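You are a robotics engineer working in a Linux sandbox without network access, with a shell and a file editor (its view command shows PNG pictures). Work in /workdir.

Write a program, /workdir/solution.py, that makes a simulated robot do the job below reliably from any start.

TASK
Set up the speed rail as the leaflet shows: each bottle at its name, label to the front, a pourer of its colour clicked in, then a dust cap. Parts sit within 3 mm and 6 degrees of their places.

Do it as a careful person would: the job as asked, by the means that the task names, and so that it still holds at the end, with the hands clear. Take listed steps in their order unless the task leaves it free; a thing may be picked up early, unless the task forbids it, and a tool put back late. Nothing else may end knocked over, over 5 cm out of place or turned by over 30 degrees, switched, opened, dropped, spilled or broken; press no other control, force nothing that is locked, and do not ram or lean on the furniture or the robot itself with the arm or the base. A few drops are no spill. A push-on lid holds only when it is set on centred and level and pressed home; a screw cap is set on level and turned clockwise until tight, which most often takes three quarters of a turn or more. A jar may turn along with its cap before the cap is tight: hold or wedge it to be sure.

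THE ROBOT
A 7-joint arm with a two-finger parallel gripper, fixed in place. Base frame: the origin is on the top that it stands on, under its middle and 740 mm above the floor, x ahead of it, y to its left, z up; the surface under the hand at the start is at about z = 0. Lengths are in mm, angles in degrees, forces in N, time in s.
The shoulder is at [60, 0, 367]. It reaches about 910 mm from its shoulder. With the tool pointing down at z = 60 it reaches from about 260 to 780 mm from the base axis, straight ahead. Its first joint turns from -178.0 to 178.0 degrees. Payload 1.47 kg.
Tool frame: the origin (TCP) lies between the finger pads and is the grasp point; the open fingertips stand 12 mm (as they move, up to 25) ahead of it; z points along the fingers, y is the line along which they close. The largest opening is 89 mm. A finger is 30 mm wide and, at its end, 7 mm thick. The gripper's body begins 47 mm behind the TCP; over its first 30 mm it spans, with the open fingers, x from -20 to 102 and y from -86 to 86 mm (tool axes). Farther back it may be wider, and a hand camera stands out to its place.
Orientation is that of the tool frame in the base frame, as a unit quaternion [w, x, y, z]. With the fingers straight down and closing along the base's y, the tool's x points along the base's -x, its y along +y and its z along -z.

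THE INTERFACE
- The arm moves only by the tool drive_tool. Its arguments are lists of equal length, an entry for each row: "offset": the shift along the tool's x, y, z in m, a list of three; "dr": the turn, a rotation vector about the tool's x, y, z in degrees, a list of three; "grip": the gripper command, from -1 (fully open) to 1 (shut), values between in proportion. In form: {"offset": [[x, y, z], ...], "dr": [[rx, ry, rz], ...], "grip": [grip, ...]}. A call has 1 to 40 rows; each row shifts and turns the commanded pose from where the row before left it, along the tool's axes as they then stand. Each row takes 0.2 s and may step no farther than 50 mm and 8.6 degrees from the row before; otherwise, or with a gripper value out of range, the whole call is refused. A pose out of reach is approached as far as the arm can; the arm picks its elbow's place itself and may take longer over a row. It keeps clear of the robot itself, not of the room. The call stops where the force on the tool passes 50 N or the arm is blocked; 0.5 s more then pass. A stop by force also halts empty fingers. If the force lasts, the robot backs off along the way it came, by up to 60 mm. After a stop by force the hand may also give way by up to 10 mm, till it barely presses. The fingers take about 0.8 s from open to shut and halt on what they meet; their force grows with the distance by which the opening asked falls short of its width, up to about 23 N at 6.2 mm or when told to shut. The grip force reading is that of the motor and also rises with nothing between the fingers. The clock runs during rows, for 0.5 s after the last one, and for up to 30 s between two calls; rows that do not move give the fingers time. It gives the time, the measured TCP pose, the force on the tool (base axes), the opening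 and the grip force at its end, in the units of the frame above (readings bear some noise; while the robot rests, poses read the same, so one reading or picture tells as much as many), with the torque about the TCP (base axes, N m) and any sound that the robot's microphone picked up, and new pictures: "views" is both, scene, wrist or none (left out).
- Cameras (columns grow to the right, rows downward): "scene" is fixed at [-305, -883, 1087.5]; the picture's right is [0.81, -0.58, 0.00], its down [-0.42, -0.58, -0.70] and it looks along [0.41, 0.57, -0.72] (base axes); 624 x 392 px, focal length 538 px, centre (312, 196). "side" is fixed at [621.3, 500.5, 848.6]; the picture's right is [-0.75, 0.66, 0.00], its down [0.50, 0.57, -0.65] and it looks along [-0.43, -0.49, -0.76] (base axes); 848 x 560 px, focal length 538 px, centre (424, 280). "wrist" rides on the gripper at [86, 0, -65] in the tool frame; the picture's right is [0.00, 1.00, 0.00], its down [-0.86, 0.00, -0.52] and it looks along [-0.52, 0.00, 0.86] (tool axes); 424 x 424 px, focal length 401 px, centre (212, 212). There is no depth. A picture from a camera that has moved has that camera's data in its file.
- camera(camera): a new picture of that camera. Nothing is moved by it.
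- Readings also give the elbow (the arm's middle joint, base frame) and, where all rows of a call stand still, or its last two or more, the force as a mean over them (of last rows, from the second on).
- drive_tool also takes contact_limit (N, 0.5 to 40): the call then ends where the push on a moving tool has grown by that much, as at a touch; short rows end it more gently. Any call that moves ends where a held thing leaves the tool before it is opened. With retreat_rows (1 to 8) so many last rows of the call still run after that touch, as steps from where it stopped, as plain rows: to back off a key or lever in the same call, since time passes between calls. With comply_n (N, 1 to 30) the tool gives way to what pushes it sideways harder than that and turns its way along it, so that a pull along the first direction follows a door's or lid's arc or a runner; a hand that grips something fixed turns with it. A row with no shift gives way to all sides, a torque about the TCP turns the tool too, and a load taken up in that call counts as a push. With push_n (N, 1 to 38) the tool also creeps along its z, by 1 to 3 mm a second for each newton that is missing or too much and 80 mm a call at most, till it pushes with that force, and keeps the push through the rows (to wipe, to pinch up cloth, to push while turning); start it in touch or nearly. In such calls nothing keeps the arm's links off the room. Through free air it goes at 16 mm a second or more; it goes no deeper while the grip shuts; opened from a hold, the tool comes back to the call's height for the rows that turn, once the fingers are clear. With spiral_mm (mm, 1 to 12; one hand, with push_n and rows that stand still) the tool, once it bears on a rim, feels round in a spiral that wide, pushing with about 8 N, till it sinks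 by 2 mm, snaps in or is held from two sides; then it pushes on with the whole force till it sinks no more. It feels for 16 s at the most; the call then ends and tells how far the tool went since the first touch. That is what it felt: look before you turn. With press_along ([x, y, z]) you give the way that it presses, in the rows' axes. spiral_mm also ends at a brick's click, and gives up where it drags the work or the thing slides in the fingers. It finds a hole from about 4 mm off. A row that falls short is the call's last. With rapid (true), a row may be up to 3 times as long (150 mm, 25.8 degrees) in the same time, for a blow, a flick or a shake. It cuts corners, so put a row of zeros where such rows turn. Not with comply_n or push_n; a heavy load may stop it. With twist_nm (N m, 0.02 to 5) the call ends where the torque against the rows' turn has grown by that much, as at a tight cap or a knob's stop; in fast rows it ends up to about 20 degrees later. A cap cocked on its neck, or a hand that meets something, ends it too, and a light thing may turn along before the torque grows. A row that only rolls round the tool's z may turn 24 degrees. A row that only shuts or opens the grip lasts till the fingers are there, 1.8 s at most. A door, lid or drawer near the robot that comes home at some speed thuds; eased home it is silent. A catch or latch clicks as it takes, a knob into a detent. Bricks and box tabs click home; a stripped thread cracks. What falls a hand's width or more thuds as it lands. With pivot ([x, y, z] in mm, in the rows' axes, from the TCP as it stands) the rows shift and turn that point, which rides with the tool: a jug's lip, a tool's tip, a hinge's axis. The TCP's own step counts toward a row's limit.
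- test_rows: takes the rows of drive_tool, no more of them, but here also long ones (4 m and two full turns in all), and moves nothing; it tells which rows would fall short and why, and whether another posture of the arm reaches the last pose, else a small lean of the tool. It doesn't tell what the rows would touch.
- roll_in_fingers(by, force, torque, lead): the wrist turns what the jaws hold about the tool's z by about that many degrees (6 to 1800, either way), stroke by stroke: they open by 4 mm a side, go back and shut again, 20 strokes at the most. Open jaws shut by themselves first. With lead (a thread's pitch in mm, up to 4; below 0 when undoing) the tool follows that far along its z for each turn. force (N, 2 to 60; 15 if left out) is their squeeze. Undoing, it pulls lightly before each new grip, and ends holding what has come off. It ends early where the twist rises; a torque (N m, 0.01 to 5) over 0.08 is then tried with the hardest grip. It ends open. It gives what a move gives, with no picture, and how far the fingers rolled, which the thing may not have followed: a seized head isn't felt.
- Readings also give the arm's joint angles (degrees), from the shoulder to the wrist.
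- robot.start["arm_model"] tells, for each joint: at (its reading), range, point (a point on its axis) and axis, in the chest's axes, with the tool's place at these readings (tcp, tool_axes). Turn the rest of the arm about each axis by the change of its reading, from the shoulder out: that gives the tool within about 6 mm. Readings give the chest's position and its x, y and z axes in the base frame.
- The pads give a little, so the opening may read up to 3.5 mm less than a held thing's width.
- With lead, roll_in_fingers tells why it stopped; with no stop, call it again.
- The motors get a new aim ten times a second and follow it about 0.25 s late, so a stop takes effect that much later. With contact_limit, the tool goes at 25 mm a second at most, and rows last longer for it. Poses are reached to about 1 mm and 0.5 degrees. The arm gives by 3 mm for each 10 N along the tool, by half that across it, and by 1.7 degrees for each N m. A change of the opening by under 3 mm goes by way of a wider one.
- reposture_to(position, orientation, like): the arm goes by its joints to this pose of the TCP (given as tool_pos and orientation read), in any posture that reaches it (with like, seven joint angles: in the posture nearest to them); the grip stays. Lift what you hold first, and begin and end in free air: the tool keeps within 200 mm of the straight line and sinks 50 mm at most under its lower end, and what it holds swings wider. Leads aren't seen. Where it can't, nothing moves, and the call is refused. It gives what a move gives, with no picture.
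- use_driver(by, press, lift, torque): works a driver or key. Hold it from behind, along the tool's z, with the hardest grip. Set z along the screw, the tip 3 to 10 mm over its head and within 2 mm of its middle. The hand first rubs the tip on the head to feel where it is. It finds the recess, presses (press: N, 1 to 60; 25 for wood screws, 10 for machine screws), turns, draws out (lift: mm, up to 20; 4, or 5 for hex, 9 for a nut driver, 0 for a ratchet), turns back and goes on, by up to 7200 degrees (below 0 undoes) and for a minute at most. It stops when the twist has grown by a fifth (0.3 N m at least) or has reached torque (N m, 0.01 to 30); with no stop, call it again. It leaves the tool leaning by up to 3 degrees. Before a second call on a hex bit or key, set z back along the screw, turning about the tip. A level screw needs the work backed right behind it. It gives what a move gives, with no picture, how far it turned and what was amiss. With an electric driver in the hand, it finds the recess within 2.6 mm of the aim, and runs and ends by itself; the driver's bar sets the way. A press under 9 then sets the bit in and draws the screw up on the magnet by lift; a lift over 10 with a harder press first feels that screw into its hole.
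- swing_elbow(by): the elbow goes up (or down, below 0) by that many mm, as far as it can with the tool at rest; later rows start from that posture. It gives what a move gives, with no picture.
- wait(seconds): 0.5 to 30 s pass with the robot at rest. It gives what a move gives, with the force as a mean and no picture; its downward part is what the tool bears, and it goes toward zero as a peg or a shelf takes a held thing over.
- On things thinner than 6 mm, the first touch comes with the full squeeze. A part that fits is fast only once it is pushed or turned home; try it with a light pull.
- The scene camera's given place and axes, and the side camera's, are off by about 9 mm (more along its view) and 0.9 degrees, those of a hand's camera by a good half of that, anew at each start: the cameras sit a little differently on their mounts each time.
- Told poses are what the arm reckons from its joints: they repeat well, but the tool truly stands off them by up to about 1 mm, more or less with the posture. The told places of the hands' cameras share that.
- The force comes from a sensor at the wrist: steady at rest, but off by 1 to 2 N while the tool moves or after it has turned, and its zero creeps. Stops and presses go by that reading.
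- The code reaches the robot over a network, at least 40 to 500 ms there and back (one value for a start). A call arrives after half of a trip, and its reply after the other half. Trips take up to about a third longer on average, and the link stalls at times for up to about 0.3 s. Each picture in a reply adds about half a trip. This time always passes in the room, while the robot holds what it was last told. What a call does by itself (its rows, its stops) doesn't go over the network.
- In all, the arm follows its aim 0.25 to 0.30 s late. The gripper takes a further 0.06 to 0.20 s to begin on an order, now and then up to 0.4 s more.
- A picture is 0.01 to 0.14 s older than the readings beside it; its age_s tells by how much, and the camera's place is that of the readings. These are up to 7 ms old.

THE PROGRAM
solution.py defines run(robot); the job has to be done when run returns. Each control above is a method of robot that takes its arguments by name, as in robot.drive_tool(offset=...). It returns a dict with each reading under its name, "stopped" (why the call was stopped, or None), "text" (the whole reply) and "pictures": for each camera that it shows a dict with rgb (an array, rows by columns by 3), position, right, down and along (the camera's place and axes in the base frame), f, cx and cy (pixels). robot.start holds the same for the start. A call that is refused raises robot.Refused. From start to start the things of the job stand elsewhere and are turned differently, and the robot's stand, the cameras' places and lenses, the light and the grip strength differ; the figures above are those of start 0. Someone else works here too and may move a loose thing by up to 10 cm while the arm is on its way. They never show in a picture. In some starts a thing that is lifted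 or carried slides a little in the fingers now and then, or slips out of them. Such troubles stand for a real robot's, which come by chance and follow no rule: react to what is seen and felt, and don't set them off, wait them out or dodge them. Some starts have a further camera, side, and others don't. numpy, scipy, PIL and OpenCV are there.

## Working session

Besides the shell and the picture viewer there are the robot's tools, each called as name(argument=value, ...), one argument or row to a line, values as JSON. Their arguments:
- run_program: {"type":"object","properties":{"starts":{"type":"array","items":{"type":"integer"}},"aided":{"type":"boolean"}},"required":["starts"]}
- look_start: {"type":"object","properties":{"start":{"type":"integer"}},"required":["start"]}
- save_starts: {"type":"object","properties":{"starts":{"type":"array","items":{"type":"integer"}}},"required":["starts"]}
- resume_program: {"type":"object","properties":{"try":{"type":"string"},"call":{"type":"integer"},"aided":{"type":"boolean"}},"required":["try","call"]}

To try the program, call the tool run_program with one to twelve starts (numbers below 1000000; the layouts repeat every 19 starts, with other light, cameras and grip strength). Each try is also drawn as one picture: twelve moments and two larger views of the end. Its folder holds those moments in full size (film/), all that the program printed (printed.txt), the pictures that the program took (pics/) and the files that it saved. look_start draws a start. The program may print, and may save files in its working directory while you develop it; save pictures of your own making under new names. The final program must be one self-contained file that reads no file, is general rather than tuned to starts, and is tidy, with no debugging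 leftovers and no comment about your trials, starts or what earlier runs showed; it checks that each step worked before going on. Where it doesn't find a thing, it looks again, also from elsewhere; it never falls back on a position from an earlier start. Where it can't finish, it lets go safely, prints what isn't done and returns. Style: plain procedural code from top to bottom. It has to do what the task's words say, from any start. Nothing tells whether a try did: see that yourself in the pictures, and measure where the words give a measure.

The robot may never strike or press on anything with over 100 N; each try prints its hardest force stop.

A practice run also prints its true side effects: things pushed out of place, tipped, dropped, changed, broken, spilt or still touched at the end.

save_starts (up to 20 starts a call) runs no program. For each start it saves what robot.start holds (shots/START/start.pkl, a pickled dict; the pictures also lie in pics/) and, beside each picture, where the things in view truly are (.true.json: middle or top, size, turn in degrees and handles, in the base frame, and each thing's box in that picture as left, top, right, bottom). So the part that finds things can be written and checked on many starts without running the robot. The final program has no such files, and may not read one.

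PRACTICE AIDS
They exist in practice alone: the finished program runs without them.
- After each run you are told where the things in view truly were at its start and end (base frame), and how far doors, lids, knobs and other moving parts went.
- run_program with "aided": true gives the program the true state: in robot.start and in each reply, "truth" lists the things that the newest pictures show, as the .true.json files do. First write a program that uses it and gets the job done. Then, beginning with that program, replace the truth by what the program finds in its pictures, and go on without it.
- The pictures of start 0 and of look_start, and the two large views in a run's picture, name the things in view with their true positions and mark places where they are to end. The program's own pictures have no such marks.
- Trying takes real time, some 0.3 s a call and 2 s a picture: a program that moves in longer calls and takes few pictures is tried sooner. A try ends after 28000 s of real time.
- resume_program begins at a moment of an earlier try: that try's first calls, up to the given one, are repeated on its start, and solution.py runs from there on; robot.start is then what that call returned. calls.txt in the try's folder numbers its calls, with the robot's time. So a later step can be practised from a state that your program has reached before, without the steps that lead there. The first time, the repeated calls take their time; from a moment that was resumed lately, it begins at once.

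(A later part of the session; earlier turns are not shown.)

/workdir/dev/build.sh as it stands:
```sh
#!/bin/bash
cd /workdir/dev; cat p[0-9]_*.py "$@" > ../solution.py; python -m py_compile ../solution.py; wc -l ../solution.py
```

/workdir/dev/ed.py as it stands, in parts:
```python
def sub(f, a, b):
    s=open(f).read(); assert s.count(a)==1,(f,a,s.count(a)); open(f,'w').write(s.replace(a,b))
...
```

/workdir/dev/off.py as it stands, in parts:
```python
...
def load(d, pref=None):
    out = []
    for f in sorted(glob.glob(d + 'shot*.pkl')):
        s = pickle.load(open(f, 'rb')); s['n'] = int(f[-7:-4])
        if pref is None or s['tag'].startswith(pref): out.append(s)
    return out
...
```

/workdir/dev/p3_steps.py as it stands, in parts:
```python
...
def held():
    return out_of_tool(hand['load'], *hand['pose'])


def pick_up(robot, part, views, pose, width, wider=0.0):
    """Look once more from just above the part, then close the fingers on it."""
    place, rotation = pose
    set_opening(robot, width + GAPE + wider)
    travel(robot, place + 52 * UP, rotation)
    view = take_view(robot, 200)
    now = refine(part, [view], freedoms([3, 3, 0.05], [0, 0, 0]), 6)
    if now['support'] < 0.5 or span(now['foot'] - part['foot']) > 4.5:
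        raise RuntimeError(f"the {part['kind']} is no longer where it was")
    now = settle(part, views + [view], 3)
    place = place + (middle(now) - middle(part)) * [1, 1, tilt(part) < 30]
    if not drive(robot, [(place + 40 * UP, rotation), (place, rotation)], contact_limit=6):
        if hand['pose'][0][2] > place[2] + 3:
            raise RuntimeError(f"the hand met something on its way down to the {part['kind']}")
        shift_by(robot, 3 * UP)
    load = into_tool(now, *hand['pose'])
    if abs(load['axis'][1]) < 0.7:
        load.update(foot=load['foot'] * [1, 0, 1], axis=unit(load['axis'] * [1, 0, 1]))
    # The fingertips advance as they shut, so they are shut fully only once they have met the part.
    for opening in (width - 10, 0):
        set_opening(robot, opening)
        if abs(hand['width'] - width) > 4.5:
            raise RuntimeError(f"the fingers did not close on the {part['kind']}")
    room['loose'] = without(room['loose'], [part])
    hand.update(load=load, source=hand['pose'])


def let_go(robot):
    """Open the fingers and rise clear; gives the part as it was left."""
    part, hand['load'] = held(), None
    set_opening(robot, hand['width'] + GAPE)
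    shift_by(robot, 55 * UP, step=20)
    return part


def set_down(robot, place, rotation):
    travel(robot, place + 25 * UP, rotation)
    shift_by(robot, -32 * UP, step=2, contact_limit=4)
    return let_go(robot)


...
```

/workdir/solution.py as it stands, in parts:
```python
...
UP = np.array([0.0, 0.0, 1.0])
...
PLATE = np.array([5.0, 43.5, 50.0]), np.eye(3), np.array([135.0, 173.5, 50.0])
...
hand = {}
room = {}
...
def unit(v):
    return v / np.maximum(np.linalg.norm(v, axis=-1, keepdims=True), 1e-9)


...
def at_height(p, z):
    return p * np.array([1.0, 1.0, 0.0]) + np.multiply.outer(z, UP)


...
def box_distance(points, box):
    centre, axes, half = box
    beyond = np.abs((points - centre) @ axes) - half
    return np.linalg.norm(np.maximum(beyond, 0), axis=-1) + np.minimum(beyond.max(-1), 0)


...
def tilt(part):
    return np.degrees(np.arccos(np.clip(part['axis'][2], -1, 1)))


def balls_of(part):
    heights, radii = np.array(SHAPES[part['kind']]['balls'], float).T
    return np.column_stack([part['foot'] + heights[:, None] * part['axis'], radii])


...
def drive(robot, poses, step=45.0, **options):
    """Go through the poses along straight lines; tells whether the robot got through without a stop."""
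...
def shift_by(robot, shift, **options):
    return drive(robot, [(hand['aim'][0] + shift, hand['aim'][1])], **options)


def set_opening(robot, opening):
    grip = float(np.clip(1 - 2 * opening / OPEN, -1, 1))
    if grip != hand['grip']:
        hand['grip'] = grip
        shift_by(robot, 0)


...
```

```bash
cd /workdir && sed -n 420,600p dev/p3_steps.py; cat dev/ed.py; cat dev/hooks.py; cat dev/drop4.py
```

```text
# ---------------------------------------------------------------- the steps

def carry_to_seat(robot, part, views, well):
    """Take the part straight to its seat; tells whether a grasp allows that."""
    kind = part['kind']
    if kind == 'bottle' and tilt(part) < 30:
        read_label(robot, part, views)
    ready = kind == 'pourer' or (kind == 'cap' and point_closed_end_first(robot, part, views)) or tilt(part) < 30
    plan = plan_transfer(part, well) if ready else None
    if plan is None or (times_tried(*plan[0]) and tilt(part) > 30):
        return False
    pose, width, heading = plan
    room['grasps'].append(pose)
    pick_up(robot, part, views, pose, width)
    shift_by(robot, 50 * UP, step=15)
    insert(robot, well, heading)
    part = room['seated'][kind, well] = dict(let_go(robot), foot=seat_of(kind, well), axis=UP, proud=0, home=True)
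    if kind == 'bottle':
        part['facing'] += heading - heading_of(pose[1])
    return True


def rearrange(robot, part, views):
    """Stand a lying bottle up, or lay a lying part where it is easier to grasp; tells whether a grasp allows that."""
    plan = plan_rearranging(part) if tilt(part) > 30 else None
    if plan is None:
        return False
    pose, width, wider, stands = plan
    room['grasps'].append(pose)
    pick_up(robot, part, views, pose, width, wider)
    shift_by(robot, 60 * UP, step=15)
    room['loose'].append(set_down(robot, *plan_setting_down(stands)))
    return True


def bring_part(robot, part, views, well):
    """Get the part one step nearer to its seat, by a shove if no grasp serves; tells whether it could be got at."""
    failures = sum(span(place - middle(part)) < 70 for place, _ in room['grasps'])
    grasped = failures < 4 and (carry_to_seat(robot, part, views, well) or rearrange(robot, part, views))
    room['grasps'] = []
    return grasped or shove(robot, part) or failures >= 4


def is_seen(robot, part, well):
    """Whether a picture, from right here or else from either side, shows the part in its place."""
    length, back = SHAPES[part['kind']]['length'], room['rail'][2] + 90
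    for aside in [None] * int(span(hand['pose'][0] - part['foot']) < 30) + [35, -35]:
        view = take_view(robot, 160) if aside is None else look_at(
            robot, part['foot'] + 0.7 * length * UP, 220 + length / 3, [back + aside], 20, parts_in(well))
        if part['kind'] == 'cap':
            if looks_black(part, view):
                return True
        else:
            seen = refine(part, [view], freedoms([0.3, 0.3, 2], [0, 0, 0]), 6)
            if seen['support'] > 0.55:
                part['proud'] = seen['foot'][2] - part['foot'][2]
                return True
    return False


def seat_again(robot, part, well):
    """Take hold of a part that fell into place or stands proud, and bring it home by feel."""
    plan = plan_transfer(part, well)
    if plan is None:
        raise RuntimeError(f"the hand can't get at the {part['kind']}")
    pick_up(robot, dict(part, foot=part['foot'] + part['proud'] * UP), [], *plan[:2])
    if part['kind'] != 'pourer':
        shift_by(robot, 12 * UP, step=6)
    part['home'] = bring_home(robot)
    let_go(robot)


def square_label(robot, well):
    """Turn the bottle in its well until its label faces the front; a pourer's collar is then grasped with its lip."""
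    bottle, front = room['seated']['bottle', well], room['rail'][2] - 90
    topped = ('pourer', well) in room['seated']
    for _ in range(5):
        exact, facing = read_label(robot, bottle, []), bottle['facing']
        if exact and abs(wrap(facing - front)) < (4.2 if topped else 2.7):
            return True
        plan = plan_transfer(bottle, well, COLLAR_HOLD if topped else None)
        if plan is None or (topped and not exact):
            break
        pose, width, heading = plan
        pick_up(robot, bottle, [], pose, width)
        first = heading_of(hand['pose'][1])
        swing = wrap(heading - front + 180) - wrap(first - front + 180)
        sweep = first + np.linspace(0, swing, 2 + int(abs(swing) / 6))
        drive(robot, zip(*upright_poses(hand['load'], seat_of('bottle', well) + 4 * UP, sweep)))
        shift_by(robot, -8 * UP, step=2, contact_limit=6)
        let_go(robot)
        bottle['facing'] += swing
        for part in parts_in(well):
            part['foot'] = at_height(seat_of('bottle', well), part['foot'][2])
    return False


def free_hand(robot):
    """After a setback: put back what is held, or failing that lower it till it rests; open the fingers and rise."""
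    if hand['load']:
        room['stale'] = True
        with suppress(RuntimeError):
            shift_by(robot, 60 * UP, step=15)
            set_down(robot, *hand['source'])
    if hand['load']:
        hand['load'] = None
        shift_by(robot, -hand['pose'][0][2] * UP, step=5, contact_limit=5)
    set_opening(robot, min(max(hand['width'] + 8, 30), OPEN))
    shift_by(robot, 55 * UP, step=20)


def fit_part(robot, kind, well):
    """Get this well's bottle, pourer or cap into place and see that it is, beginning anew after each setback."""
    room.update(grasps=[], strokes=[])
    for _ in range(14):
        try:
            part = room['seated'].get((kind, well))
            if part is None:
                part, views = locate(robot, kind, well)
                if part is None:
                    print(f'{SYRUPS[well]} {kind}: it is nowhere to be seen')
                    return False
                if not bring_part(robot, part, views, well):
                    print(f"{SYRUPS[well]} {kind}: the hand can't get at it")
                    room['stuck'].append(part)
                    return False
            elif not is_seen(robot, part, well):
                del room['seated'][kind, well]
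                room['stale'] = True
            elif not part['home'] or (kind == 'pourer' and part['proud'] > 3):
                seat_again(robot, part, well)
            else:
                return square_label(robot, well)
        except (RuntimeError, robot.Refused) as setback:
            print(f'{SYRUPS[well]} {kind}: {setback}')
            # What slips out right over its seat may have fallen into place; the next look will tell.
            if not hand['load'] and span(hand['pose'][0] - seat_of(kind, well)) < 30:
                room['seated'].setdefault((kind, well), dict(
                    kind=kind, colour=colour_of(kind, well), foot=seat_of(kind, well), axis=UP, proud=0, home=False))
            free_hand(robot)
    return False


def run(robot):
    hand.clear()
    hand.update(grip=-1.0, load=None, heard='')
    room.update(mount=np.zeros(6), rail=None, leaflet=None, trays=[], loose=[], stuck=[], seated={}, stale=False)
    note(robot.start)
    shift_by(robot, UP * max(0, 400 - hand['pose'][0][2]))
    if not measure_room(robot):
        print('Nothing is done: the rail was not found.')
        return
    order, done = np.argsort(span(wells(room['rail']) - SHOULDER)).tolist(), []
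    for kind in SHAPES:
        for well in order:
            fit_part(robot, kind, well)
        # A second round sees that all still holds, and tries once more where it does not.
        done += [(kind, well) for well in sorted(order) if fit_part(robot, kind, well)]
        order = [well for well in order if (kind, well) in room['seated']]
    shift_by(robot, UP * max(0, CRUISE_HEIGHT - hand['pose'][0][2]))
    undone = [f'{SYRUPS[well]} {kind}' for kind in SHAPES for well in range(6) if (kind, well) not in done]
    print('Not done: ' + ', '.join(undone) if undone else 'The speed rail is set up.')
def sub(f, a, b):
    s=open(f).read(); assert s.count(a)==1,(f,a,s.count(a)); open(f,'w').write(s.replace(a,b))
def between(f, a, b, new):
    s=open(f).read(); i=s.index(a); j=s.index(b,i) if b else len(s); open(f,'w').write(s[:i]+new+s[j:])


# ==== dev hooks
import pickle, builtins, time, traceback
_D = dict(n=0, clock=0, calls=0, depth=0)
def _log(*a):
    with open('log.txt', 'a') as f: builtins.print('%5.0f c%d' % (_D['clock'], _D['calls']), *a, file=f)
def print(*a): builtins.print(*a); _log('PRINT', *a)
def _fmt(x):
    if isinstance(x, dict) and 'foot' in x: return '%s %s %s t%.0f b%.0f s%.2f/%.2f' % (x['colour'], x['kind'], np.round(x['foot'], 1).tolist(), tilt(x), bearing(x['axis']), x.get('score', 0), x.get('support', 0))
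    if isinstance(x, dict): return 'v%s' % x.get('n', '')
    if isinstance(x, np.ndarray): return 'h%.0f/l%.0f' % (wrap(heading_of(x)), lean_for(x[2])) if x.shape == (3, 3) else str(np.round(x, 1).tolist()) if x.size < 8 else '..'
    if isinstance(x, (list, tuple)): return '[' + ', '.join(map(_fmt, x)) + ']'
    if isinstance(x, (float, np.floating)): return '%.1f' % x
    return '' if hasattr(x, 'drive_tool') else str(x)
def _wrap(name, before=False):
    f = globals()[name]
    def g(*a, **k):
        if before: _log('>', name, _fmt(a))
        r = f(*a, **k)
        if not before: _log(name, _fmt(a), '->', _fmt(r))
        return r
    globals()[name] = g
for _n in ('locate', 'read_label', 'plan_transfer', 'plan_rearranging', 'plan_shove', 'is_seen', 'bring_home', 'lower_to', 'let_go'): _wrap(_n)
for _n in ('fit_part', 'straighten_arm', 'set_down', 'seat_again', 'survey', 'shove'): _wrap(_n, True)
_refine = refine
def refine(part, views, ways, slack=5.0):
    r = _refine(part, views, ways, slack)
    import sys
    who = sys._getframe(1).f_code.co_name
    if who not in ('settle', 'fit_leaning', '<listcomp>'): _log('  refine', who, _fmt(views), _fmt(r), 'moved', _fmt(r['foot'] - part['foot']))
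    return r
_list = list_parts
def list_parts(views):
    _list(views); _log('parts', _fmt(room['loose']))
_note = note
def note(reply):
    _D['clock'] = reply['clock']; _D['calls'] += 1
    off = np.linalg.norm(np.array(reply['tool_pos']) - hand['aim'][0]) if 'aim' in hand else 0
    if reply['stopped'] or reply.get('heard') or off > 2.5 or 'out of reach' in reply['text']:
        _log('  !', reply['tool_pos'], 'off %.1f' % off, [int(q) for q in reply['joint angles']], reply['contact_force'], 'w', reply['grip_width'], (reply['stopped'] or '')[:70], reply.get('heard') or '', 'REACH' * ('out of reach' in reply['text']))
    return _note(reply)
def take_view(robot, distance):
    r = robot.camera(camera='wrist'); _D['n'] += 1; _D['calls'] += 1
    import sys
    tag = sys._getframe(1).f_code.co_name
    pickle.dump(dict(pic=r['pictures']['wrist'], p=hand['pose'][0], R=hand['pose'][1], q=hand['joints'], w=hand['width'], truth=r.get('truth'), tag=tag, dist=distance, load=hand['load'], call=_D['calls'],
                     room={k: v for k, v in room.items() if k != 'views'}), open('shot%03d.pkl' % _D['n'], 'wb'))
    return dict(make_view(r['pictures']['wrist'], *hand['pose'], hand['width'], distance), n=_D['n'])
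_cross = cross_over
def cross_over(robot, place, rotation):
    q = hand['joints']; r = _cross(robot, place, rotation)
    if not r or is_twisted(): _log('  CROSS', r, _fmt([q, place, rotation, hand['joints']]))
    return r


# ==== dev only: let every part go once, at a random point of its carry, to practise the recovery
_follow, _fit, _R = follow_route, fit_part, dict(done=set())
def fit_part(robot, kind, well):
    _R['job'] = kind, well
    return _fit(robot, kind, well)
def follow_route(robot, place, rotation):
    rng = _R.setdefault('rng', np.random.default_rng(int(robot.start['pictures']['wrist']['rgb'].sum())))
    if hand['load'] and _R['job'] not in _R['done']:
        _R['done'].add(_R['job'])
        if rng.random() < dict(bottle=0.5, pourer=0.8, cap=0.8)[hand['load']['kind']]:
            poses = route(place, rotation); k = int(rng.integers(len(poses) // 5, len(poses) - 1))
            _follow(robot, *poses[k])
            class Proxy:
                def drive_tool(self, offset, dr, grip, **o):
                    return robot.drive_tool(offset=offset, dr=dr, grip=[float(1 - 2 * (hand['width'] + 9) / OPEN)] * len(grip), **o)
            kind, hand['load'] = hand['load']['kind'], None
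            drive(Proxy(), poses[k + 1:k + 4])
            hand['grip'] = 0.123; room['stale'] = True
            _log('INJECT', kind, _fmt(hand['pose'][0]))
            raise RuntimeError('drop')
    return _follow(robot, place, rotation)
_print = print
def print(*a): (_log if str(a[0]).endswith('drop') else _print)(*a)
```

```bash
cd /workdir && cat dev/p1_vision.py | head -300
```

```text
# ---------------------------------------------------------------- pictures

def make_view(picture, position, rotation, opening, distance):
    """A hand-camera picture with its told pose and a mask of what the fingers leave free."""
    axes = Rotation.from_matrix(np.array([picture['right'], picture['down'], picture['along']]).T).as_matrix()
    view = dict(rgb=np.asarray(picture['rgb'], np.float32), axes=axes, f=picture['f'],
                place=position + axes @ [0, -40.0, -100.1], tool=(position, rotation), scale=picture['f'] / distance,
                centre=np.array([picture['cx'], picture['cy']]) - 0.5)
    view['free'] = np.ones(view['rgb'].shape[:2], np.float32)
    tip = finger_reach(opening)
    for side in (-1, 1):
        for inner, outer, back, front in ((-1, 9, -38, 1), (3, 18, -45, -15), (-1, 60, -60, -36)):
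            box = np.array([[x, side * (opening / 2 + y), tip + z]
                            for x in (-16, 16) for y in (inner, outer) for z in (back, front)])
            corners = project(view, position + box @ rotation.T)
            cv2.fillConvexPoly(view['free'], cv2.convexHull(corners.astype(np.int32)), 0)
    return view


def camera_pose(view, mount=None):
    mount = room['mount'] if mount is None else mount
    return view['place'] + view['axes'] @ mount[:3], view['axes'] @ turn(mount[3:])


def project(view, points, mount=None):
    eye, axes = camera_pose(view, mount)
    local = (points - eye) @ axes
    return view['centre'] + view['f'] * local[..., :2] / np.maximum(local[..., 2:], 1)


def sample(image, pixels):
    where = [pixels[..., 1], pixels[..., 0]]
    if image.ndim == 2:
        return ndimage.map_coordinates(image, where, order=1)
    return np.stack([ndimage.map_coordinates(image[..., k], where, order=1, mode='nearest') for k in range(3)], -1)


def table_white(views):
    pixels = np.concatenate([view['rgb'][::4, ::4].reshape(-1, 3) for view in views])
    light = pixels.sum(1)
    low, high = np.percentile(light, [50, 90])
    return np.median(pixels[(light >= low) & (light <= high)], 0)


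def colour_map(view, kind, colour, upright):
    """How well each pixel fits such a part, from 0 to 1. Upright bottles mirror the table and look pale."""
    key = kind, colour, bool(upright and kind == 'bottle')
    if key not in view:
        rgb = cv2.GaussianBlur(view['rgb'], (0, 0), 1.0) / room['white']
        hue, sat, val = cv2.split(cv2.cvtColor(rgb.astype(np.float32), cv2.COLOR_RGB2HSV))
        ground = ndimage.grey_closing(val, int(3.6 * SHAPES[kind]['core'][2] * view['scale']))
        darker = ramp(val / (ground + 0.01), 0.85, 0.68)
        if colour == 'black':
            fit = darker * ramp(sat * val, 0.11, 0.07) * np.clip(3 * np.log(0.65 / (val + 0.02)), 0, 6)
        else:
            centre, width, pale, strong = BROWN_PLASTIC if (kind, colour) == ('pourer', 'brown') else HUES[colour]
            least = pale if key[2] else strong
            fit = ramp(np.abs(wrap(hue - centre)), 1.2 * width, 0.8 * width) * ramp(sat, 0.75 * least, 1.2 * least)
        if colour == 'brown':
            fit *= (0.4 + 0.6 * darker) * ramp(val, 0.8, 0.63) * ramp(sat * val, 0.38, 0.29)
        if colour == 'orange':
            fit *= ramp(sat * val, 0.18, 0.26)
        view[key] = ndimage.grey_closing(fit, int(22 * view['scale'])) if kind == 'bottle' else fit
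    return view[key]


def edge_profiles(view, points, tangents, reach):
    """Pixels and normals of outline points, with the edge strength at half-pixel steps across them."""
    pixels = project(view, points)
    along = unit(project(view, points + 0.2 * tangents) - pixels)
    normals = along[:, ::-1] * [1, -1]
    steps = np.arange(-2 * reach, 2 * reach + 1) / 2
    lines = pixels[:, None] + steps[:, None] * normals[:, None]
    rgb = sum(sample(view['rgb'], lines + k * along[:, None]) for k in (-1, 0, 1)) / 3
    slope = ndimage.gaussian_filter1d(np.sqrt(rgb / room['white'] + 0.02), 1.4, axis=1, order=1, mode='nearest')
    return pixels, normals, 100 * np.linalg.norm(slope, axis=2) * sample(view['free'], lines)


def nearest_edges(strength, expected, width):
    """For each profile, the offset of the best edge near the expected one, and a weight for it."""
    steps = (np.arange(1, strength.shape[1] - 1) - strength.shape[1] // 2) / 2
    left, mid, right = strength[:, :-2], strength[:, 1:-1], strength[:, 2:]
    miss = (steps - np.reshape(expected, (-1, 1))) / width
    worth = mid * (mid > left) * (mid >= right) * (left * right > 0) * np.exp(-miss ** 2 / 2) * (np.abs(miss) < 2)
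    best = np.arange(len(mid)), worth.argmax(1)
    bend = np.minimum(left[best] - 2 * mid[best] + right[best], -1e-6)
    offsets = steps[best[1]] + np.clip((left[best] - right[best]) / bend / 4, -0.25, 0.25)
    return offsets, ramp(mid[best], 0.5, 2.0) * (worth[best] > 0)


# ---------------------------------------------------------------- the rail, the camera's mount, the leaflet

def find_rail(views):
    """The rail's (x, y, yaw) from its row of six round wells, or None."""
    cell = 2.0
    xs, ys = np.arange(-200, 800, cell), np.arange(-700, 700, cell)
    plane = np.stack(np.meshgrid(xs, ys, RAIL_SIZE[2:], indexing='ij'), -1)[:, :, 0]
    total, count = 0, 0.5
    for view in views:
        pixels = project(view, plane)
        grey = sample(np.log(view['rgb'].mean(2) / room['white'].mean() + 0.1), pixels)
        free = ndimage.minimum_filter(sample(view['free'], pixels), 7)
        slope = np.stack([ndimage.gaussian_filter(grey, 1.2, order=o) * free for o in ((1, 0), (0, 1))], -1)
        sharp, across, ring = ramp(span(slope), 0.006, 0.02), unit(slope), 0
        for ray in toward(np.arange(0, 360, 15.0))[:, :2]:
            shift = np.round(-ray * WELL_RADIUS / cell).astype(int)
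            ring = ring + np.roll(sharp * ramp(np.abs(across @ ray), 0.88, 0.97), shift, (0, 1)) / 24
        whole = ndimage.minimum_filter(free, int(1.5 * WELL_RADIUS / cell))
        total, count = total + whole * ndimage.maximum_filter(ring, 13), count + whole
    roundness = ndimage.gaussian_filter(total / count, 2.5)
    best, rail, yaws = 0.18, None, np.arange(0, 360, 0.5)
    for peak in np.argwhere((roundness == ndimage.maximum_filter(roundness, 15)) & (roundness > 0.3)):
        for first in range(3):
            row = peak + toward(yaws)[:, None, :2] * (np.arange(0, 5.1, 0.5)[:, None] - first) * WELL_PITCH / cell
            along = sample(roundness, row[..., ::-1])
            scores = (along[:, ::2].mean(1) + along[:, ::2].min(1)) / 2 - along[:, 1::2].mean(1)
            k = scores.argmax()
            if scores[k] > best:
                best, rail = scores[k], np.append(row[k].mean(0) * cell + [xs[0], ys[0]], yaws[k])
    if rail is not None:
        rail[2] = wrap(rail[2] + 180 * (abs(wrap(rail[2] + 90 - azimuth(at_height(rail, 0)))) > 90))
    return rail


def calibrate(views, doubt=1.0):
    """Fit the rail and the camera's mount together, to the empty wells' rims and the open fingers' edges.

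    The doubt scales how far the mount may still be off. Tells whether the fit was good; only then it is taken over.
    """
    angles = np.arange(0, 6 * 360, 7.5)
    empty = np.repeat([('bottle', well) not in room['seated'] for well in range(6)], len(angles) // 6)
    still = dict(views[0], rgb=np.median([view['rgb'] for view in views], 0))
    still['free'] = np.ones_like(still['free'])
    position, rotation = still['tool']
    marks = np.array([[(15, side * (47.5 + k), 10.7), (3 * k, side * 43.35, 9)]
                      for side in (-1, 1) for k in (-1, 0, 1)]).reshape(-1, 3) @ rotation.T + position
    mark_lines = np.tile(rotation.T[[1, 0]], (6, 1))
    guess = start = np.append(room['mount'], room['rail'])
    leeway = np.append(doubt * np.repeat([8, 0.8], 3), [20, 20, 2])

    def rims(rail):
        return np.repeat(wells(rail), len(angles) // 6, 0) + WELL_RADIUS * toward(rail[2] + angles)

    def misfit(x):
        return np.concatenate([(x - start) / leeway] + [
            ((project(view, marks if view is still else rims(x[6:]), x[:6]) - found) * normals).sum(1) * weights
            for view, found, normals, weights in seen])

    for width in (12, 8, 5, 3, 2, 2):
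        room['mount'], rail = guess[:6], guess[6:]
        seen, rays = [], toward(rail[2] + angles)
        for view in views + [still]:
            points, lines = (marks, mark_lines) if view is still else (rims(rail), np.cross(UP, rays))
            reach = max(width, 6) if view is still else width
            pixels, normals, strength = edge_profiles(view, points, lines, reach + 2)
            offsets, weights = nearest_edges(strength, 0, reach)
            weights = weights * ((width < 8) / 2 if view is still else empty)
            if view is not still and width < 4:
                weights = weights * ((unit(camera_pose(view)[0] - points) * rays).sum(1) > -0.1) / 2
            seen.append((view, pixels + offsets[:, None] * normals, normals, weights))
        fit = least_squares(misfit, guess, x_scale=leeway, loss='soft_l1', f_scale=width / 8)
        guess, errors = fit.x, np.abs(fit.fun[fit.fun != 0])
    good = len(errors) > 12 + empty.sum() and np.median(errors) < 0.2 and np.linalg.norm(guess[:3]) < 40
    room['mount'], room['rail'] = np.split(guess if good else start, [6])
    return good


def raised_spots(views):
    """Places above the table of the small marks that two neighbouring views both show."""
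    sift, seen, spots = cv2.SIFT_create(800, contrastThreshold=0.02), [], [np.zeros((0, 3))]
    for view in views:
        grey = np.clip((view['rgb'] / room['white']).mean(2) * 200, 0, 255).astype(np.uint8)
        marks, looks = sift.detectAndCompute(grey, view['free'].astype(np.uint8))
        if marks:
            eye, axes = camera_pose(view)
            rays = np.array([np.append(mark.pt - view['centre'], view['f']) for mark in marks]) @ axes.T
            seen.append((eye, unit(rays), unit(looks)))
    for (eye_a, rays_a, looks_a), (eye_b, rays_b, looks_b) in zip(seen, seen[1:]):
        planes = unit(np.cross(eye_b - eye_a, rays_a))
        alike = looks_a @ looks_b.T * (np.abs(planes @ rays_b.T) < 0.006)
        rays_b = rays_b[alike.argmax(1)]
        crossing = np.cross(rays_a, rays_b)
        depths = (np.cross(eye_b - eye_a, rays_b) * crossing).sum(1) / ((crossing ** 2).sum(1) + 1e-12)
        spots.append((eye_a + depths[:, None] * rays_a)[alike.max(1) > 0.75])
    spots = np.concatenate(spots)
    return spots[(spots[:, 2] > 15) & (spots[:, 2] < 300) & (span(spots - SHOULDER) > 300)]


def find_leaflet(views):
    """The slanted board of the leaflet as a box (middle, axes, half sizes), or None."""
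    spots, flat = raised_spots(views), []
    if len(spots) < 20:
        return None
    for a, b, c in spots[np.random.default_rng(0).integers(len(spots), size=(1500, 3))]:
        normal = unit(np.cross(b - a, c - a))
        near = spots[np.abs((spots - a) @ normal) < 3]
        if 0.3 < abs(normal[2]) < 0.7 and len(near) > len(flat):
            flat = near
    if len(flat) < 20:
        return None
    flat = flat[np.argsort(np.sort(cdist(flat, flat), 1)[:, 4])[:int(0.92 * len(flat))]]
    normal = np.linalg.svd(flat - flat.mean(0))[2][2]
    normal = normal * np.sign(normal[2])
    across = unit(np.cross(UP, normal))
    upward = np.cross(normal, across)
    places = (flat - flat.mean(0)) @ across
    centre = flat.mean(0) + across * (places.min() + places.max()) / 2
    centre += upward * (LEAFLET_SIZE[1] / 2 - centre[2] / upward[2])
    half_width = max(LEAFLET_SIZE[0] - 20 - np.ptp(places) / 2, LEAFLET_SIZE[0] / 2)
    return centre, np.array([across, upward, normal]).T, np.array([half_width + 10, LEAFLET_SIZE[1] / 2, 4])


# ---------------------------------------------------------------- finding and measuring parts

def colour_scores(kind, colour, middles, axes, views):
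    """For each guess, how much more of the colour lies inside the core's outline than around it."""
    low, high, radius = SHAPES[kind]['core']
    half = (high - low) / 2
    arc = np.radians([20, 65, 115, 160, 200, 245, 295, 340])
    sideways = np.append(np.cos(arc), [1, 1, 1, -1, -1, -1])[:, None]
    endways = np.append(np.sin(arc), np.zeros(6))[:, None]
    lengthways = np.append(np.sign(np.sin(arc)), [-0.6, 0, 0.6] * 2)[:, None]
    total, count = 0, 0.15
    for view in views:
        sight = unit(camera_pose(view)[0] - middles)
        side = unit(np.cross(axes, sight))
        end = np.cross(axes, side) * np.sign((axes * sight).sum(1, keepdims=True))
        pixels = project(view, np.array([
            middles[:, None] + axes[:, None] * lengthways * max(half + margin * radius, 0)
            + (side[:, None] * sideways + end[:, None] * endways) * radius * (1 + margin)
            for margin in (-0.6, -0.22, 0.3)]))
        fits = sample(colour_map(view, kind, colour, np.all(axes[:, 2] > 0.85)), pixels)
        contrast, free = np.clip(fits[:2] - fits[2], -1, 1).mean(0), sample(view['free'], pixels[2])
        crossing = middles + sight * np.maximum(90 - middles[:, 2:], 0) / np.maximum(sight[:, 2:], 0.1)
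        weight = ramp(free.mean(1), 0.4, 0.9) * (box_distance(crossing, PLATE) > 5)
        total, count = total + weight * (contrast * free).sum(1) / (free.sum(1) + 1e-6), count + weight
    return total / count


def search(kind, colour, views, around=SHOULDER, radius=800.0):
    """Likely parts of that kind and colour within the radius, standing or lying; the best first."""
    low, high, girth = SHAPES[kind]['core']
    steps = np.arange(-radius, radius + 1, girth / 3)
    grid = np.stack(np.meshgrid(steps, steps, [0.0], indexing='ij'), -1).reshape(-1, 3)
    grid = grid[span(grid) <= radius] + at_height(around, 0)
    grid = grid[box_distance(grid + 50 * UP, PLATE) > -15]
    guesses = []
    on_rail = RAIL_SIZE[2] * (box_distance(grid + UP, rail_box(room['rail'])) < 0)
    floors = [3 + on_rail, 3] if kind == 'bottle' else [1 + on_rail, TRAY_SIZE[2]]
    stances = [((low + high) / 2, [UP]), (girth, toward(np.arange(0, 180, 10.0)))]
    for floor, (height, axes) in product(floors, stances):
        middles = at_height(grid, floor + height)
        total, count = 0, 0.15
        for view in views:
            size = girth * view['scale']
            fit = colour_map(view, kind, colour, axes[0][2]) * view['free']
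            blob = ndimage.uniform_filter(fit, int(size)) - 0.8 * ndimage.uniform_filter(fit, int(6 * size))
            pixels = project(view, middles)
            total, count = total + sample(blob, pixels), count + sample(view['free'], pixels)
        likely = np.argsort(-total / count)[:1200]
        middles = middles[likely[(total / count)[likely] > 0.15]]
        for axis in axes:
            scores = colour_scores(kind, colour, middles, np.tile(axis, (len(middles), 1)), views)
            guesses += [(score, place, axis) for score, place in zip(scores, middles) if score > 0.25]
    found = []
    for score, place, axis in sorted(guesses, key=lambda guess: -guess[0]):
        if len(found) == (40 if kind == 'cap' else 8) or (found and kind != 'cap' and score < found[0]['score'] / 2):
            break
        if all(span(place - middle(part)) > 2.2 * girth or abs(place[2] - middle(part)[2]) > 0.1 for part in found):
            found.append(dict(kind=kind, colour=colour, foot=place - axis * (low + high) / 2, axis=axis, score=score))
    return found


def outline(part, eye):
    """Points on the part's edges that the eye can see, with their tangents."""
    shape, axis = SHAPES[part['kind']], part['axis']
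    heights, radii = np.array(shape['solid']).T
    eye_height = (eye - part['foot']) @ axis
    near = unit(eye - part['foot'] - eye_height * axis)
    frame = np.array([near, np.cross(axis, near), axis])
    eye = frame @ (eye - part['foot'])
    points, tangents = [], []
    for height, radius in shape['rims'] + (shape['sole'] if tilt(part) > 30 else []):
        rays = toward(np.linspace(0, 360, int(2.4 * radius), endpoint=False))
        points.append(radius * rays + height * UP)
        tangents.append(np.cross(UP, rays))
    for low, low_radius, high, high_radius in shape['flanks'] + (shape['shank'] if tilt(part) > 30 else []):
        z, r = np.linspace([low, low_radius], [high, high_radius], 3 + int((high - low) / 6)).T
        taper = (r[-1] - r[0]) / (high - low)
        cosine = (r + taper * (eye[2] - z)) / max(eye[0], 1e-6)
        grazed = np.abs(cosine) < 0.9
        for side in (-1, 1):
            rays = toward(side * np.degrees(np.arccos(cosine[grazed])))
            points.append(r[grazed, None] * rays + z[grazed, None] * UP)
            tangents.append(UP + taper * rays)
    points, tangents = np.concatenate(points), np.concatenate(tangents)
    way = points[:, None] + unit(eye - points)[:, None] * np.geomspace(1, 60, 16)[:, None]
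    seen = (span(way) > np.interp(way[..., 2], heights, radii, left=0, right=0) - 0.15).all(1)
    return part['foot'] + points[seen] @ frame, tangents[seen] @ frame
```

```bash
cd /workdir && sed -n 300,500p dev/p1_vision.py
```

```text
def freedoms(shifts, turns, frame=np.eye(3)):
    """The ways in which a part may be off, each as large as is likely, along and about a frame's axes."""
    return np.diag(np.append(shifts, turns).astype(float)) @ np.kron(np.eye(2), frame.T)


def refine(part, views, ways, slack=5.0):
    """The part moved so that its outline lies on the pictures' edges; 'support' is the share that does."""
    centre, amounts = middle(part), np.zeros(len(ways))
    for width in (None, None, 2.0, 1.5, 1.0, 1.0):
        change = amounts @ ways
        spin = turn(change[3:])
        moved = dict(part, foot=centre + change[:3] + spin @ (part['foot'] - centre), axis=spin @ part['axis'])
        rows, gaps, trust, support = [np.zeros((0, len(ways)))], [[]], [[]], []
        for view in views:
            eye = camera_pose(view)[0]
            points, tangents = outline(moved, eye)
            free = sample(view['free'], project(view, points)) > 0.9
            if free.sum() < max(10, 0.2 * len(free)):
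                continue
            points, tangents = points[free], tangents[free]
            reach = 0 if width else int(slack * view['f'] / np.linalg.norm(eye - centre)) + 1
            pixels, normals, strength = edge_profiles(view, points, tangents, reach + 4)
            shifts = np.mgrid[-reach:reach + 1, -reach:reach + 1].reshape(2, -1).T
            shifts = shifts[span(shifts) <= reach]
            columns = np.round(2 * (shifts @ normals.T + reach + 4)).astype(int)
            votes = np.sqrt(np.minimum(strength, 5))[np.arange(len(points)), columns].mean(1)
            shift = shifts[np.argmax(votes * (1 - 0.15 * span(shifts) / max(reach, 1)))]
            offsets, weights = nearest_edges(strength, normals @ shift, width or 1.5)
            motions = ways[:, None, :3] + np.cross(np.radians(ways[:, None, 3:]), points - middle(moved))
            rows.append(((project(view, points + 0.01 * motions) - pixels) * normals).sum(2).T * 100)
            gaps.append(offsets)
            trust.append(weights)
            support.append(np.mean(weights * (np.abs(offsets) < 0.6 + 200 / np.linalg.norm(eye - centre))))
        rows, gaps, trust = np.concatenate(rows), np.concatenate(gaps), np.concatenate(trust)
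        weights = trust
        for _ in range(4):
            step = np.linalg.solve(rows.T * weights @ rows + np.eye(len(ways)), rows.T * weights @ gaps - amounts)
            weights = trust / (1 + (gaps - rows @ step) ** 2)
        amounts = amounts + step
    moved['support'] = np.mean(support) if support else 0.0
    moved['score'] = colour_scores(part['kind'], part['colour'], middle(moved)[None], moved['axis'][None], views)[0]
    return moved


def settle(part, views, slack=5.0):
    """Refine a part that stands or lies at rest."""
    if tilt(part) < 30:
        return refine(part, views, freedoms([6, 6, 1.5], [0, 0, 0]), slack)
    for _ in range(2):
        part = refine(part, views, freedoms([6, 6, 0.7], [0, 1.2, 8], turn(UP * bearing(part['axis']))), slack)
    return part


def merit(part):
    return part['score'] * part['support'] ** 2


def spout_bearing(pourer, views):
    """The way that a lying pourer points, from its black cork to its spout."""
    side = unit(np.cross(pourer['axis'], UP))
    patch = np.array([z * pourer['axis'] + y * side for z in range(12, 24, 2) for y in (-5, -4, 4, 5)])
    ahead, behind = [sum(sample(view['rgb'], project(view, middle(pourer) + way * patch)).mean() for view in views)
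                     for way in (1, -1)]
    return bearing(pourer['axis']) + 180 * (ahead < behind)


def fit_resting(guess, views):
    """The best pose near a rough guess, which doesn't tell which way a lying part points."""
    if tilt(guess) > 30 and guess['kind'] == 'pourer':
        ahead, half = spout_bearing(guess, views), np.linalg.norm(middle(guess) - guess['foot'])
        axes = [unit(toward(ahead + skew) + rise * UP) for rise in (0, 0.36) for skew in (-8, 0, 8)]
        parts = [dict(guess, foot=middle(guess) - half * axis, axis=axis) for axis in axes]
        return max((settle(part, views) for part in parts), key=merit)
    if tilt(guess) > 30 and guess['kind'] == 'bottle':
        parts = [settle(part, views, slack) for part in (guess, end_for_end(guess)) for slack in (7, 15)]
        return max(parts + [settle(end_for_end(part), views) for part in parts], key=merit)
    return settle(guess, views, 15 if guess['kind'] == 'bottle' else 5)


def nearest_views(part, views):
    return sorted(views, key=lambda view: np.linalg.norm(project(view, middle(part)) - view['centre']))[:3]


def fit_leaning(guess, views):
    """The best pose near a guess for a part that may lean on something: first by its colour, then by its edges."""
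    low, high, girth = SHAPES[guess['kind']]['core']
    centres, axes, chance = middle(guess)[None], np.zeros((1, 3)), np.random.default_rng(0)
    for spread in (0.4, 0.3, 0.2):
        parents = chance.integers(len(axes), size=1500)
        centres = centres[parents] + spread * girth * chance.normal(size=(1500, 3))
        axes = unit(axes[parents] + spread * chance.normal(size=(1500, 3)))
        best = np.argsort(-colour_scores(guess['kind'], guess['colour'], centres, axes, views))[:25]
        centres, axes = centres[best], axes[best]
    parts = [dict(guess, foot=centre - axis * (low + high) / 2, axis=axis) for centre, axis in zip(centres, axes)]
    for keep in (5, 2, 1):
        parts += [end_for_end(part) for part in parts]
        parts = [refine(part, views, freedoms([6, 6, 6], [8, 8, 8]), 3 + girth / 6) for part in parts]
        parts = sorted(parts, key=merit, reverse=True)[:keep]
    return parts[0]


def distinct(parts, known):
    """The parts, the surest first, less those that stand where a surer or a known one does."""
    kept = []
    for part in sorted(parts, key=merit, reverse=True):
        if all(span(middle(part) - middle(other)) > 17 for other in known + kept):
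            kept.append(part)
    return kept


def has_its_colour(part, views):
    return part['kind'] == 'cap' or part['colour'] == max(COLOURS, key=lambda colour: colour_scores(
        part['kind'], colour, middle(part)[None], part['axis'][None], nearest_views(part, views))[0])


def is_credible(part):
    """Whether the pictures bear the part out and it isn't a mirror image or a print within something else."""
    in_the_open = room_distance(balls_of(part)[:, :3], room['loose'] + room['trays']).max() > 5
    return in_the_open and merit(part) > SHAPES[part['kind']]['least']


def candidates(guesses, views, known):
    parts = [fit_resting(guess, nearest_views(guess, views)) for guess in guesses]
    return distinct([part for part in parts if has_its_colour(part, views)], known)


def find(guesses, views, count, known):
    """The surest parts that the views show near the guesses: that many at most, and none of the known ones."""
    parts = candidates(guesses, views, known)
    if any(part['support'] < 0.7 for part in parts[:count]):
        for part in parts[:count + 2]:
            leaning = fit_leaning(part, nearest_views(part, views)) if part['support'] < 0.7 else part
            if leaning['support'] > part['support'] + 0.1:
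                parts.append(leaning)
    return distinct([part for part in parts if is_credible(part)], known)[:count]


def label_bearing(bottle, views):
    """The way that a standing bottle's label faces, and whether an edge of it was seen to make that exact."""
    angles = np.arange(0, 360, 0.5)
    rings = bottle['foot'] + 26.1 * toward(angles) + np.array([81, 86, 90, 92, 94, 99, 101])[:, None, None] * UP
    evidence, edges = np.zeros(len(angles)), []
    for view in views:
        eye, pixels = camera_pose(view)[0], project(view, rings)
        off = wrap(angles - bearing(eye - bottle['foot']))
        paleness = (sample(view['rgb'], pixels) / room['white']).min(2)
        paper = ramp(paleness[3:5].mean(0) - paleness[5:].mean(0), 0.08, 0.22)
        seen = (np.abs(off) < 56) * sample(view['free'], pixels).min(0) * (sight_gap(rings[1], eye, [bottle]) > 1)
        evidence += seen * (paper - 0.5)
        slope = ndimage.gaussian_filter1d(paleness[:5].mean(0), 3, order=1, mode='wrap')
        edges.append((off, slope * seen, ndimage.minimum_filter1d(seen, 49, mode='wrap') > 0.9))
    votes = ndimage.uniform_filter1d(evidence, int(4 * LABEL_HALF_ANGLE), mode='wrap')
    votes = ndimage.gaussian_filter1d(votes, 3, mode='wrap') + 0.1 * ndimage.gaussian_filter1d(votes, 100, mode='wrap')
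    if 'facing' in bottle:
        votes += 0.02 * np.cos(np.radians(angles - bottle['facing']))
    rough = angles[votes.argmax()]
    errors, weights = [], []
    for off, slope, plain in edges:
        for side in (-1, 1):
            miss = wrap(angles - rough - side * LABEL_HALF_ANGLE)
            k = np.argmax(-side * slope * (np.abs(miss) < 8))
            if -side * slope[k] > 0.015 and abs(miss[k]) < 7 and plain[k]:
                errors.append(miss[k])
                weights.append(np.cos(np.radians(off[k])) ** 4)
    return (rough + np.average(errors, weights=weights), True) if errors else (rough, False)


def bore_darkness(cap, way, views):
    """How surely one end of a cap is its bore (1), which is much darker than its rim, or its closed end (-1)."""
    end, votes = middle(cap) + way * 20.5 * cap['axis'], 0.0
    circles = np.multiply.outer([1.5, 3, 4.5, 6, 7.7], toward(np.arange(0, 360, 20.0))[:, :2])
    for view in views:
        eye = camera_pose(view)[0]
        sight = unit(eye - end)
        if sight_gap(end[None], eye, [cap])[0] > 0:
            side = unit(np.cross(sight, cap['axis']))
            light = sample(view['rgb'], project(view, end + circles @ [side, np.cross(cap['axis'], side)])).mean(2)
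            share = np.percentile(light[:-1], 20) / (np.percentile(light[-1], 30) + 0.1)
            votes += (2 * ramp(share, 0.75, 0.4) - 1) * ramp(way * sight @ cap['axis'], 0.25, 0.6)
    return np.clip(votes, -1, 1)


def looks_black(cap, view):
    """Whether the view shows nothing but black where the cap would hide the steel spout."""
    side = unit(np.cross(cap['axis'], camera_pose(view)[0] - cap['foot']))
    pixels = project(view, np.array([cap['foot'] + z * cap['axis'] + y * side
                                     for z in range(6, 32, 2) for y in range(-4, 5)]))
    light = (sample(view['rgb'], pixels) / room['white']).max(1)
    return sample(view['free'], pixels).mean() > 0.8 and np.median(light) < 0.45 and np.ptp(light) < 0.25
```

```bash
cd /workdir && cp -r dev tmp/dev_bak5 && cd dev && cat > /tmp/e1.py <<'EOF'
from ed import *
f='p3_steps.py'
sub(f,'''    for opening in (width - 10, 0):
        set_opening(robot, opening)
        if abs(hand['width'] - width) > 4.5:
            raise RuntimeError(f"the fingers did not close on the {part['kind']}")
''','''    set_opening(robot, width - 10)
    if hand['width'] > width - 4.5:
        set_opening(robot, 0)
    if abs(hand['width'] - width) > 4.5:
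        raise RuntimeError(f"the fingers did not close on the {part['kind']}")
''')
sub(f,'''def set_down(robot, place, rotation):
''','''def lift_clear(robot):
    """Raise the load. What lies is raised by feel, and first drawn out from under the edge of the robot's plate."""
    part, (place, rotation) = held(), hand['aim']
    if tilt(part) < 30:
        shift_by(robot, 50 * UP, step=15)
        return
    balls, way = balls_of(part), unit(at_height(place - np.clip(place, PLATE[0] - PLATE[2], PLATE[0] + PLATE[2]), 0))
    draw = sum(10 for far in range(0, 150, 10) if any(box_distance(balls[:, :3] + far * way, PLATE) < balls[:, 3]))
    if not drive(robot, [(place + draw * way + rise * UP, rotation) for rise in (1, 60)], contact_limit=12):
        drive(robot, [(at_height(hand['aim'][0], place[2]), rotation)], contact_limit=6)
        room['loose'].append(let_go(robot))
        raise RuntimeError(f"the {part['kind']} is caught on something")


def set_down(robot, place, rotation):
''')
sub(f,'''    pick_up(robot, part, views, pose, width)
    shift_by(robot, 50 * UP, step=15)
''','''    pick_up(robot, part, views, pose, width)
    lift_clear(robot)
''')
sub(f,'''    pick_up(robot, part, views, pose, width, wider)
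    shift_by(robot, 60 * UP, step=15)
''','''    pick_up(robot, part, views, pose, width, wider)
    lift_clear(robot)
''')
EOF
PYTHONPATH=. python /tmp/e1.py && cd .. && dev/build.sh && awk 'length>120' solution.py | wc -l && dev/build.sh hooks.py drop4.py
```

```text
1528 ../solution.py
0
1607 ../solution.py
```

run_program(
  starts=[73,74],
  aided=true,
)

```text
start 73: the program ran to its end; ended at 3100 s after 1704 calls; force stops 0; side effects: sr tonic was dropped, not set down; sr lemon was dropped, not set down; sr lime was dropped, not set down; sr orange was dropped, not set down; picture: runs/030_start73/film.png
truly, at the start (base frame, mm): speed rail middle [262.0, -102.0, 21.0], turned -90.0 degrees; cola syrup bottle middle [289.0, 185.0, 78.0], turned -71.0 degrees; dust cap middle [264.0, -517.0, 33.0], turned -103.0 degrees; orange syrup bottle middle [68.0, -330.0, 78.0], turned -139.0 degrees; dust cap middle [197.0, 260.0, 33.0], turned -91.0 degrees; berry syrup bottle middle [374.0, 150.0, 78.0], turned -51.0 degrees; dust cap middle [240.0, 265.0, 33.0], turned -133.0 degrees; lime syrup bottle middle [367.0, -281.0, 78.0], turned -61.0 degrees; dust cap middle [307.0, -517.0, 33.0], turned 96.0 degrees; tonic syrup bottle middle [397.0, -384.0, 78.0], turned -68.0 degrees; dust cap middle [381.0, -543.0, 33.0], turned -103.0 degrees; lemon syrup bottle middle [-35.0, 429.0, 24.0], turned 155.0 degrees; dust cap middle [322.0, 268.0, 33.0], turned -33.0 degrees; brown pourer middle [275.0, -465.0, 37.0], turned 167.0 degrees; orange pourer middle [319.0, 311.0, 37.0], turned 179.0 degrees; red pourer middle [199.0, 313.0, 37.0], turned 179.0 degrees
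truly, at the end (base frame, mm): speed rail middle [261.0, -102.0, 21.0], turned -91.0 degrees; cola syrup bottle middle [262.0, 77.0, 84.0], turned -90.0 degrees; dust cap middle [261.0, -284.0, 195.0], turned 3.0 degrees; orange syrup bottle middle [263.0, 5.0, 84.0], turned -90.0 degrees; dust cap middle [264.0, -67.0, 195.0], turned -151.0 degrees; berry syrup bottle middle [263.0, -67.0, 84.0], turned -91.0 degrees; dust cap middle [263.0, 5.0, 195.0], turned -170.0 degrees; lime syrup bottle middle [260.0, -138.0, 84.0], turned -90.0 degrees; dust cap middle [261.0, -138.0, 195.0], turned 150.0 degrees; tonic syrup bottle middle [261.0, -212.0, 84.0], turned -93.0 degrees; dust cap middle [492.0, -448.0, 9.0], turned 36.0 degrees; lemon syrup bottle middle [260.0, -283.0, 84.0], turned -95.0 degrees; dust cap middle [262.0, -212.0, 195.0], turned -81.0 degrees; brown pourer middle [132.0, 92.0, 18.0], turned -74.0 degrees; orange pourer middle [263.0, 5.0, 175.0], turned -80.0 degrees; red pourer middle [263.0, -67.0, 175.0], turned -123.0 degrees
orange bottle: the fingers did not close on the bottle
orange bottle: the fingers did not close on the bottle
cola pourer: the hand can't get at it
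tonic pourer: the pourer is caught on something
tonic pourer: the pourer is caught on something
tonic pourer: the pourer is caught on something
lemon pourer: the pourer slipped out of the fingers
cola pourer: the hand can't get at it
Not done: cola pourer, cola cap

start 74: the program ran to its end; ended at 2371 s after 1523 calls; force stops 0; side effects: none; picture: runs/030_start74/film.png
truly, at the start (base frame, mm): speed rail middle [230.0, 100.0, 21.0], turned -80.0 degrees; cola syrup bottle middle [360.0, 264.0, 78.0], turned -101.0 degrees; dust cap middle [188.0, -334.0, 33.0], turned -115.0 degrees; orange syrup bottle middle [125.0, -204.0, 78.0], turned -79.0 degrees; dust cap middle [256.0, 423.0, 33.0], turned -82.0 degrees; berry syrup bottle middle [367.0, 343.0, 78.0], turned -77.0 degrees; dust cap middle [327.0, 446.0, 33.0], turned -51.0 degrees; lime syrup bottle middle [302.0, -180.0, 78.0], turned -57.0 degrees; dust cap middle [243.0, -360.0, 33.0], turned -115.0 degrees; tonic syrup bottle middle [419.0, -168.0, 78.0], turned 60.0 degrees; dust cap middle [297.0, -385.0, 33.0], turned -115.0 degrees; lemon syrup bottle middle [123.0, 394.0, 78.0], turned -157.0 degrees; dust cap middle [375.0, 440.0, 33.0], turned -82.0 degrees; brown pourer middle [211.0, -286.0, 37.0], turned 155.0 degrees; orange pourer middle [367.0, 492.0, 37.0], turned -172.0 degrees; red pourer middle [249.0, 476.0, 37.0], turned -172.0 degrees
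truly, at the end (base frame, mm): speed rail middle [230.0, 100.0, 21.0], turned -80.0 degrees; cola syrup bottle middle [198.0, 277.0, 84.0], turned -81.0 degrees; dust cap middle [259.0, -78.0, 195.0], turned 137.0 degrees; orange syrup bottle middle [213.0, 207.0, 84.0], turned -81.0 degrees; dust cap middle [198.0, 277.0, 195.0], turned 138.0 degrees; berry syrup bottle middle [224.0, 134.0, 84.0], turned -80.0 degrees; dust cap middle [236.0, 65.0, 195.0], turned -71.0 degrees; lime syrup bottle middle [237.0, 65.0, 84.0], turned -79.0 degrees; dust cap middle [248.0, -7.0, 195.0], turned -40.0 degrees; tonic syrup bottle middle [248.0, -7.0, 84.0], turned -81.0 degrees; dust cap middle [224.0, 135.0, 195.0], turned -46.0 degrees; lemon syrup bottle middle [259.0, -77.0, 84.0], turned -81.0 degrees; dust cap middle [213.0, 207.0, 195.0], turned 63.0 degrees; brown pourer middle [198.0, 277.0, 175.0], turned -89.0 degrees; orange pourer middle [213.0, 207.0, 175.0], turned 66.0 degrees; red pourer middle [224.0, 134.0, 175.0], turned 143.0 degrees
orange pourer: the fingers did not close on the pourer
orange pourer: the fingers did not close on the pourer
The speed rail is set up.
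```

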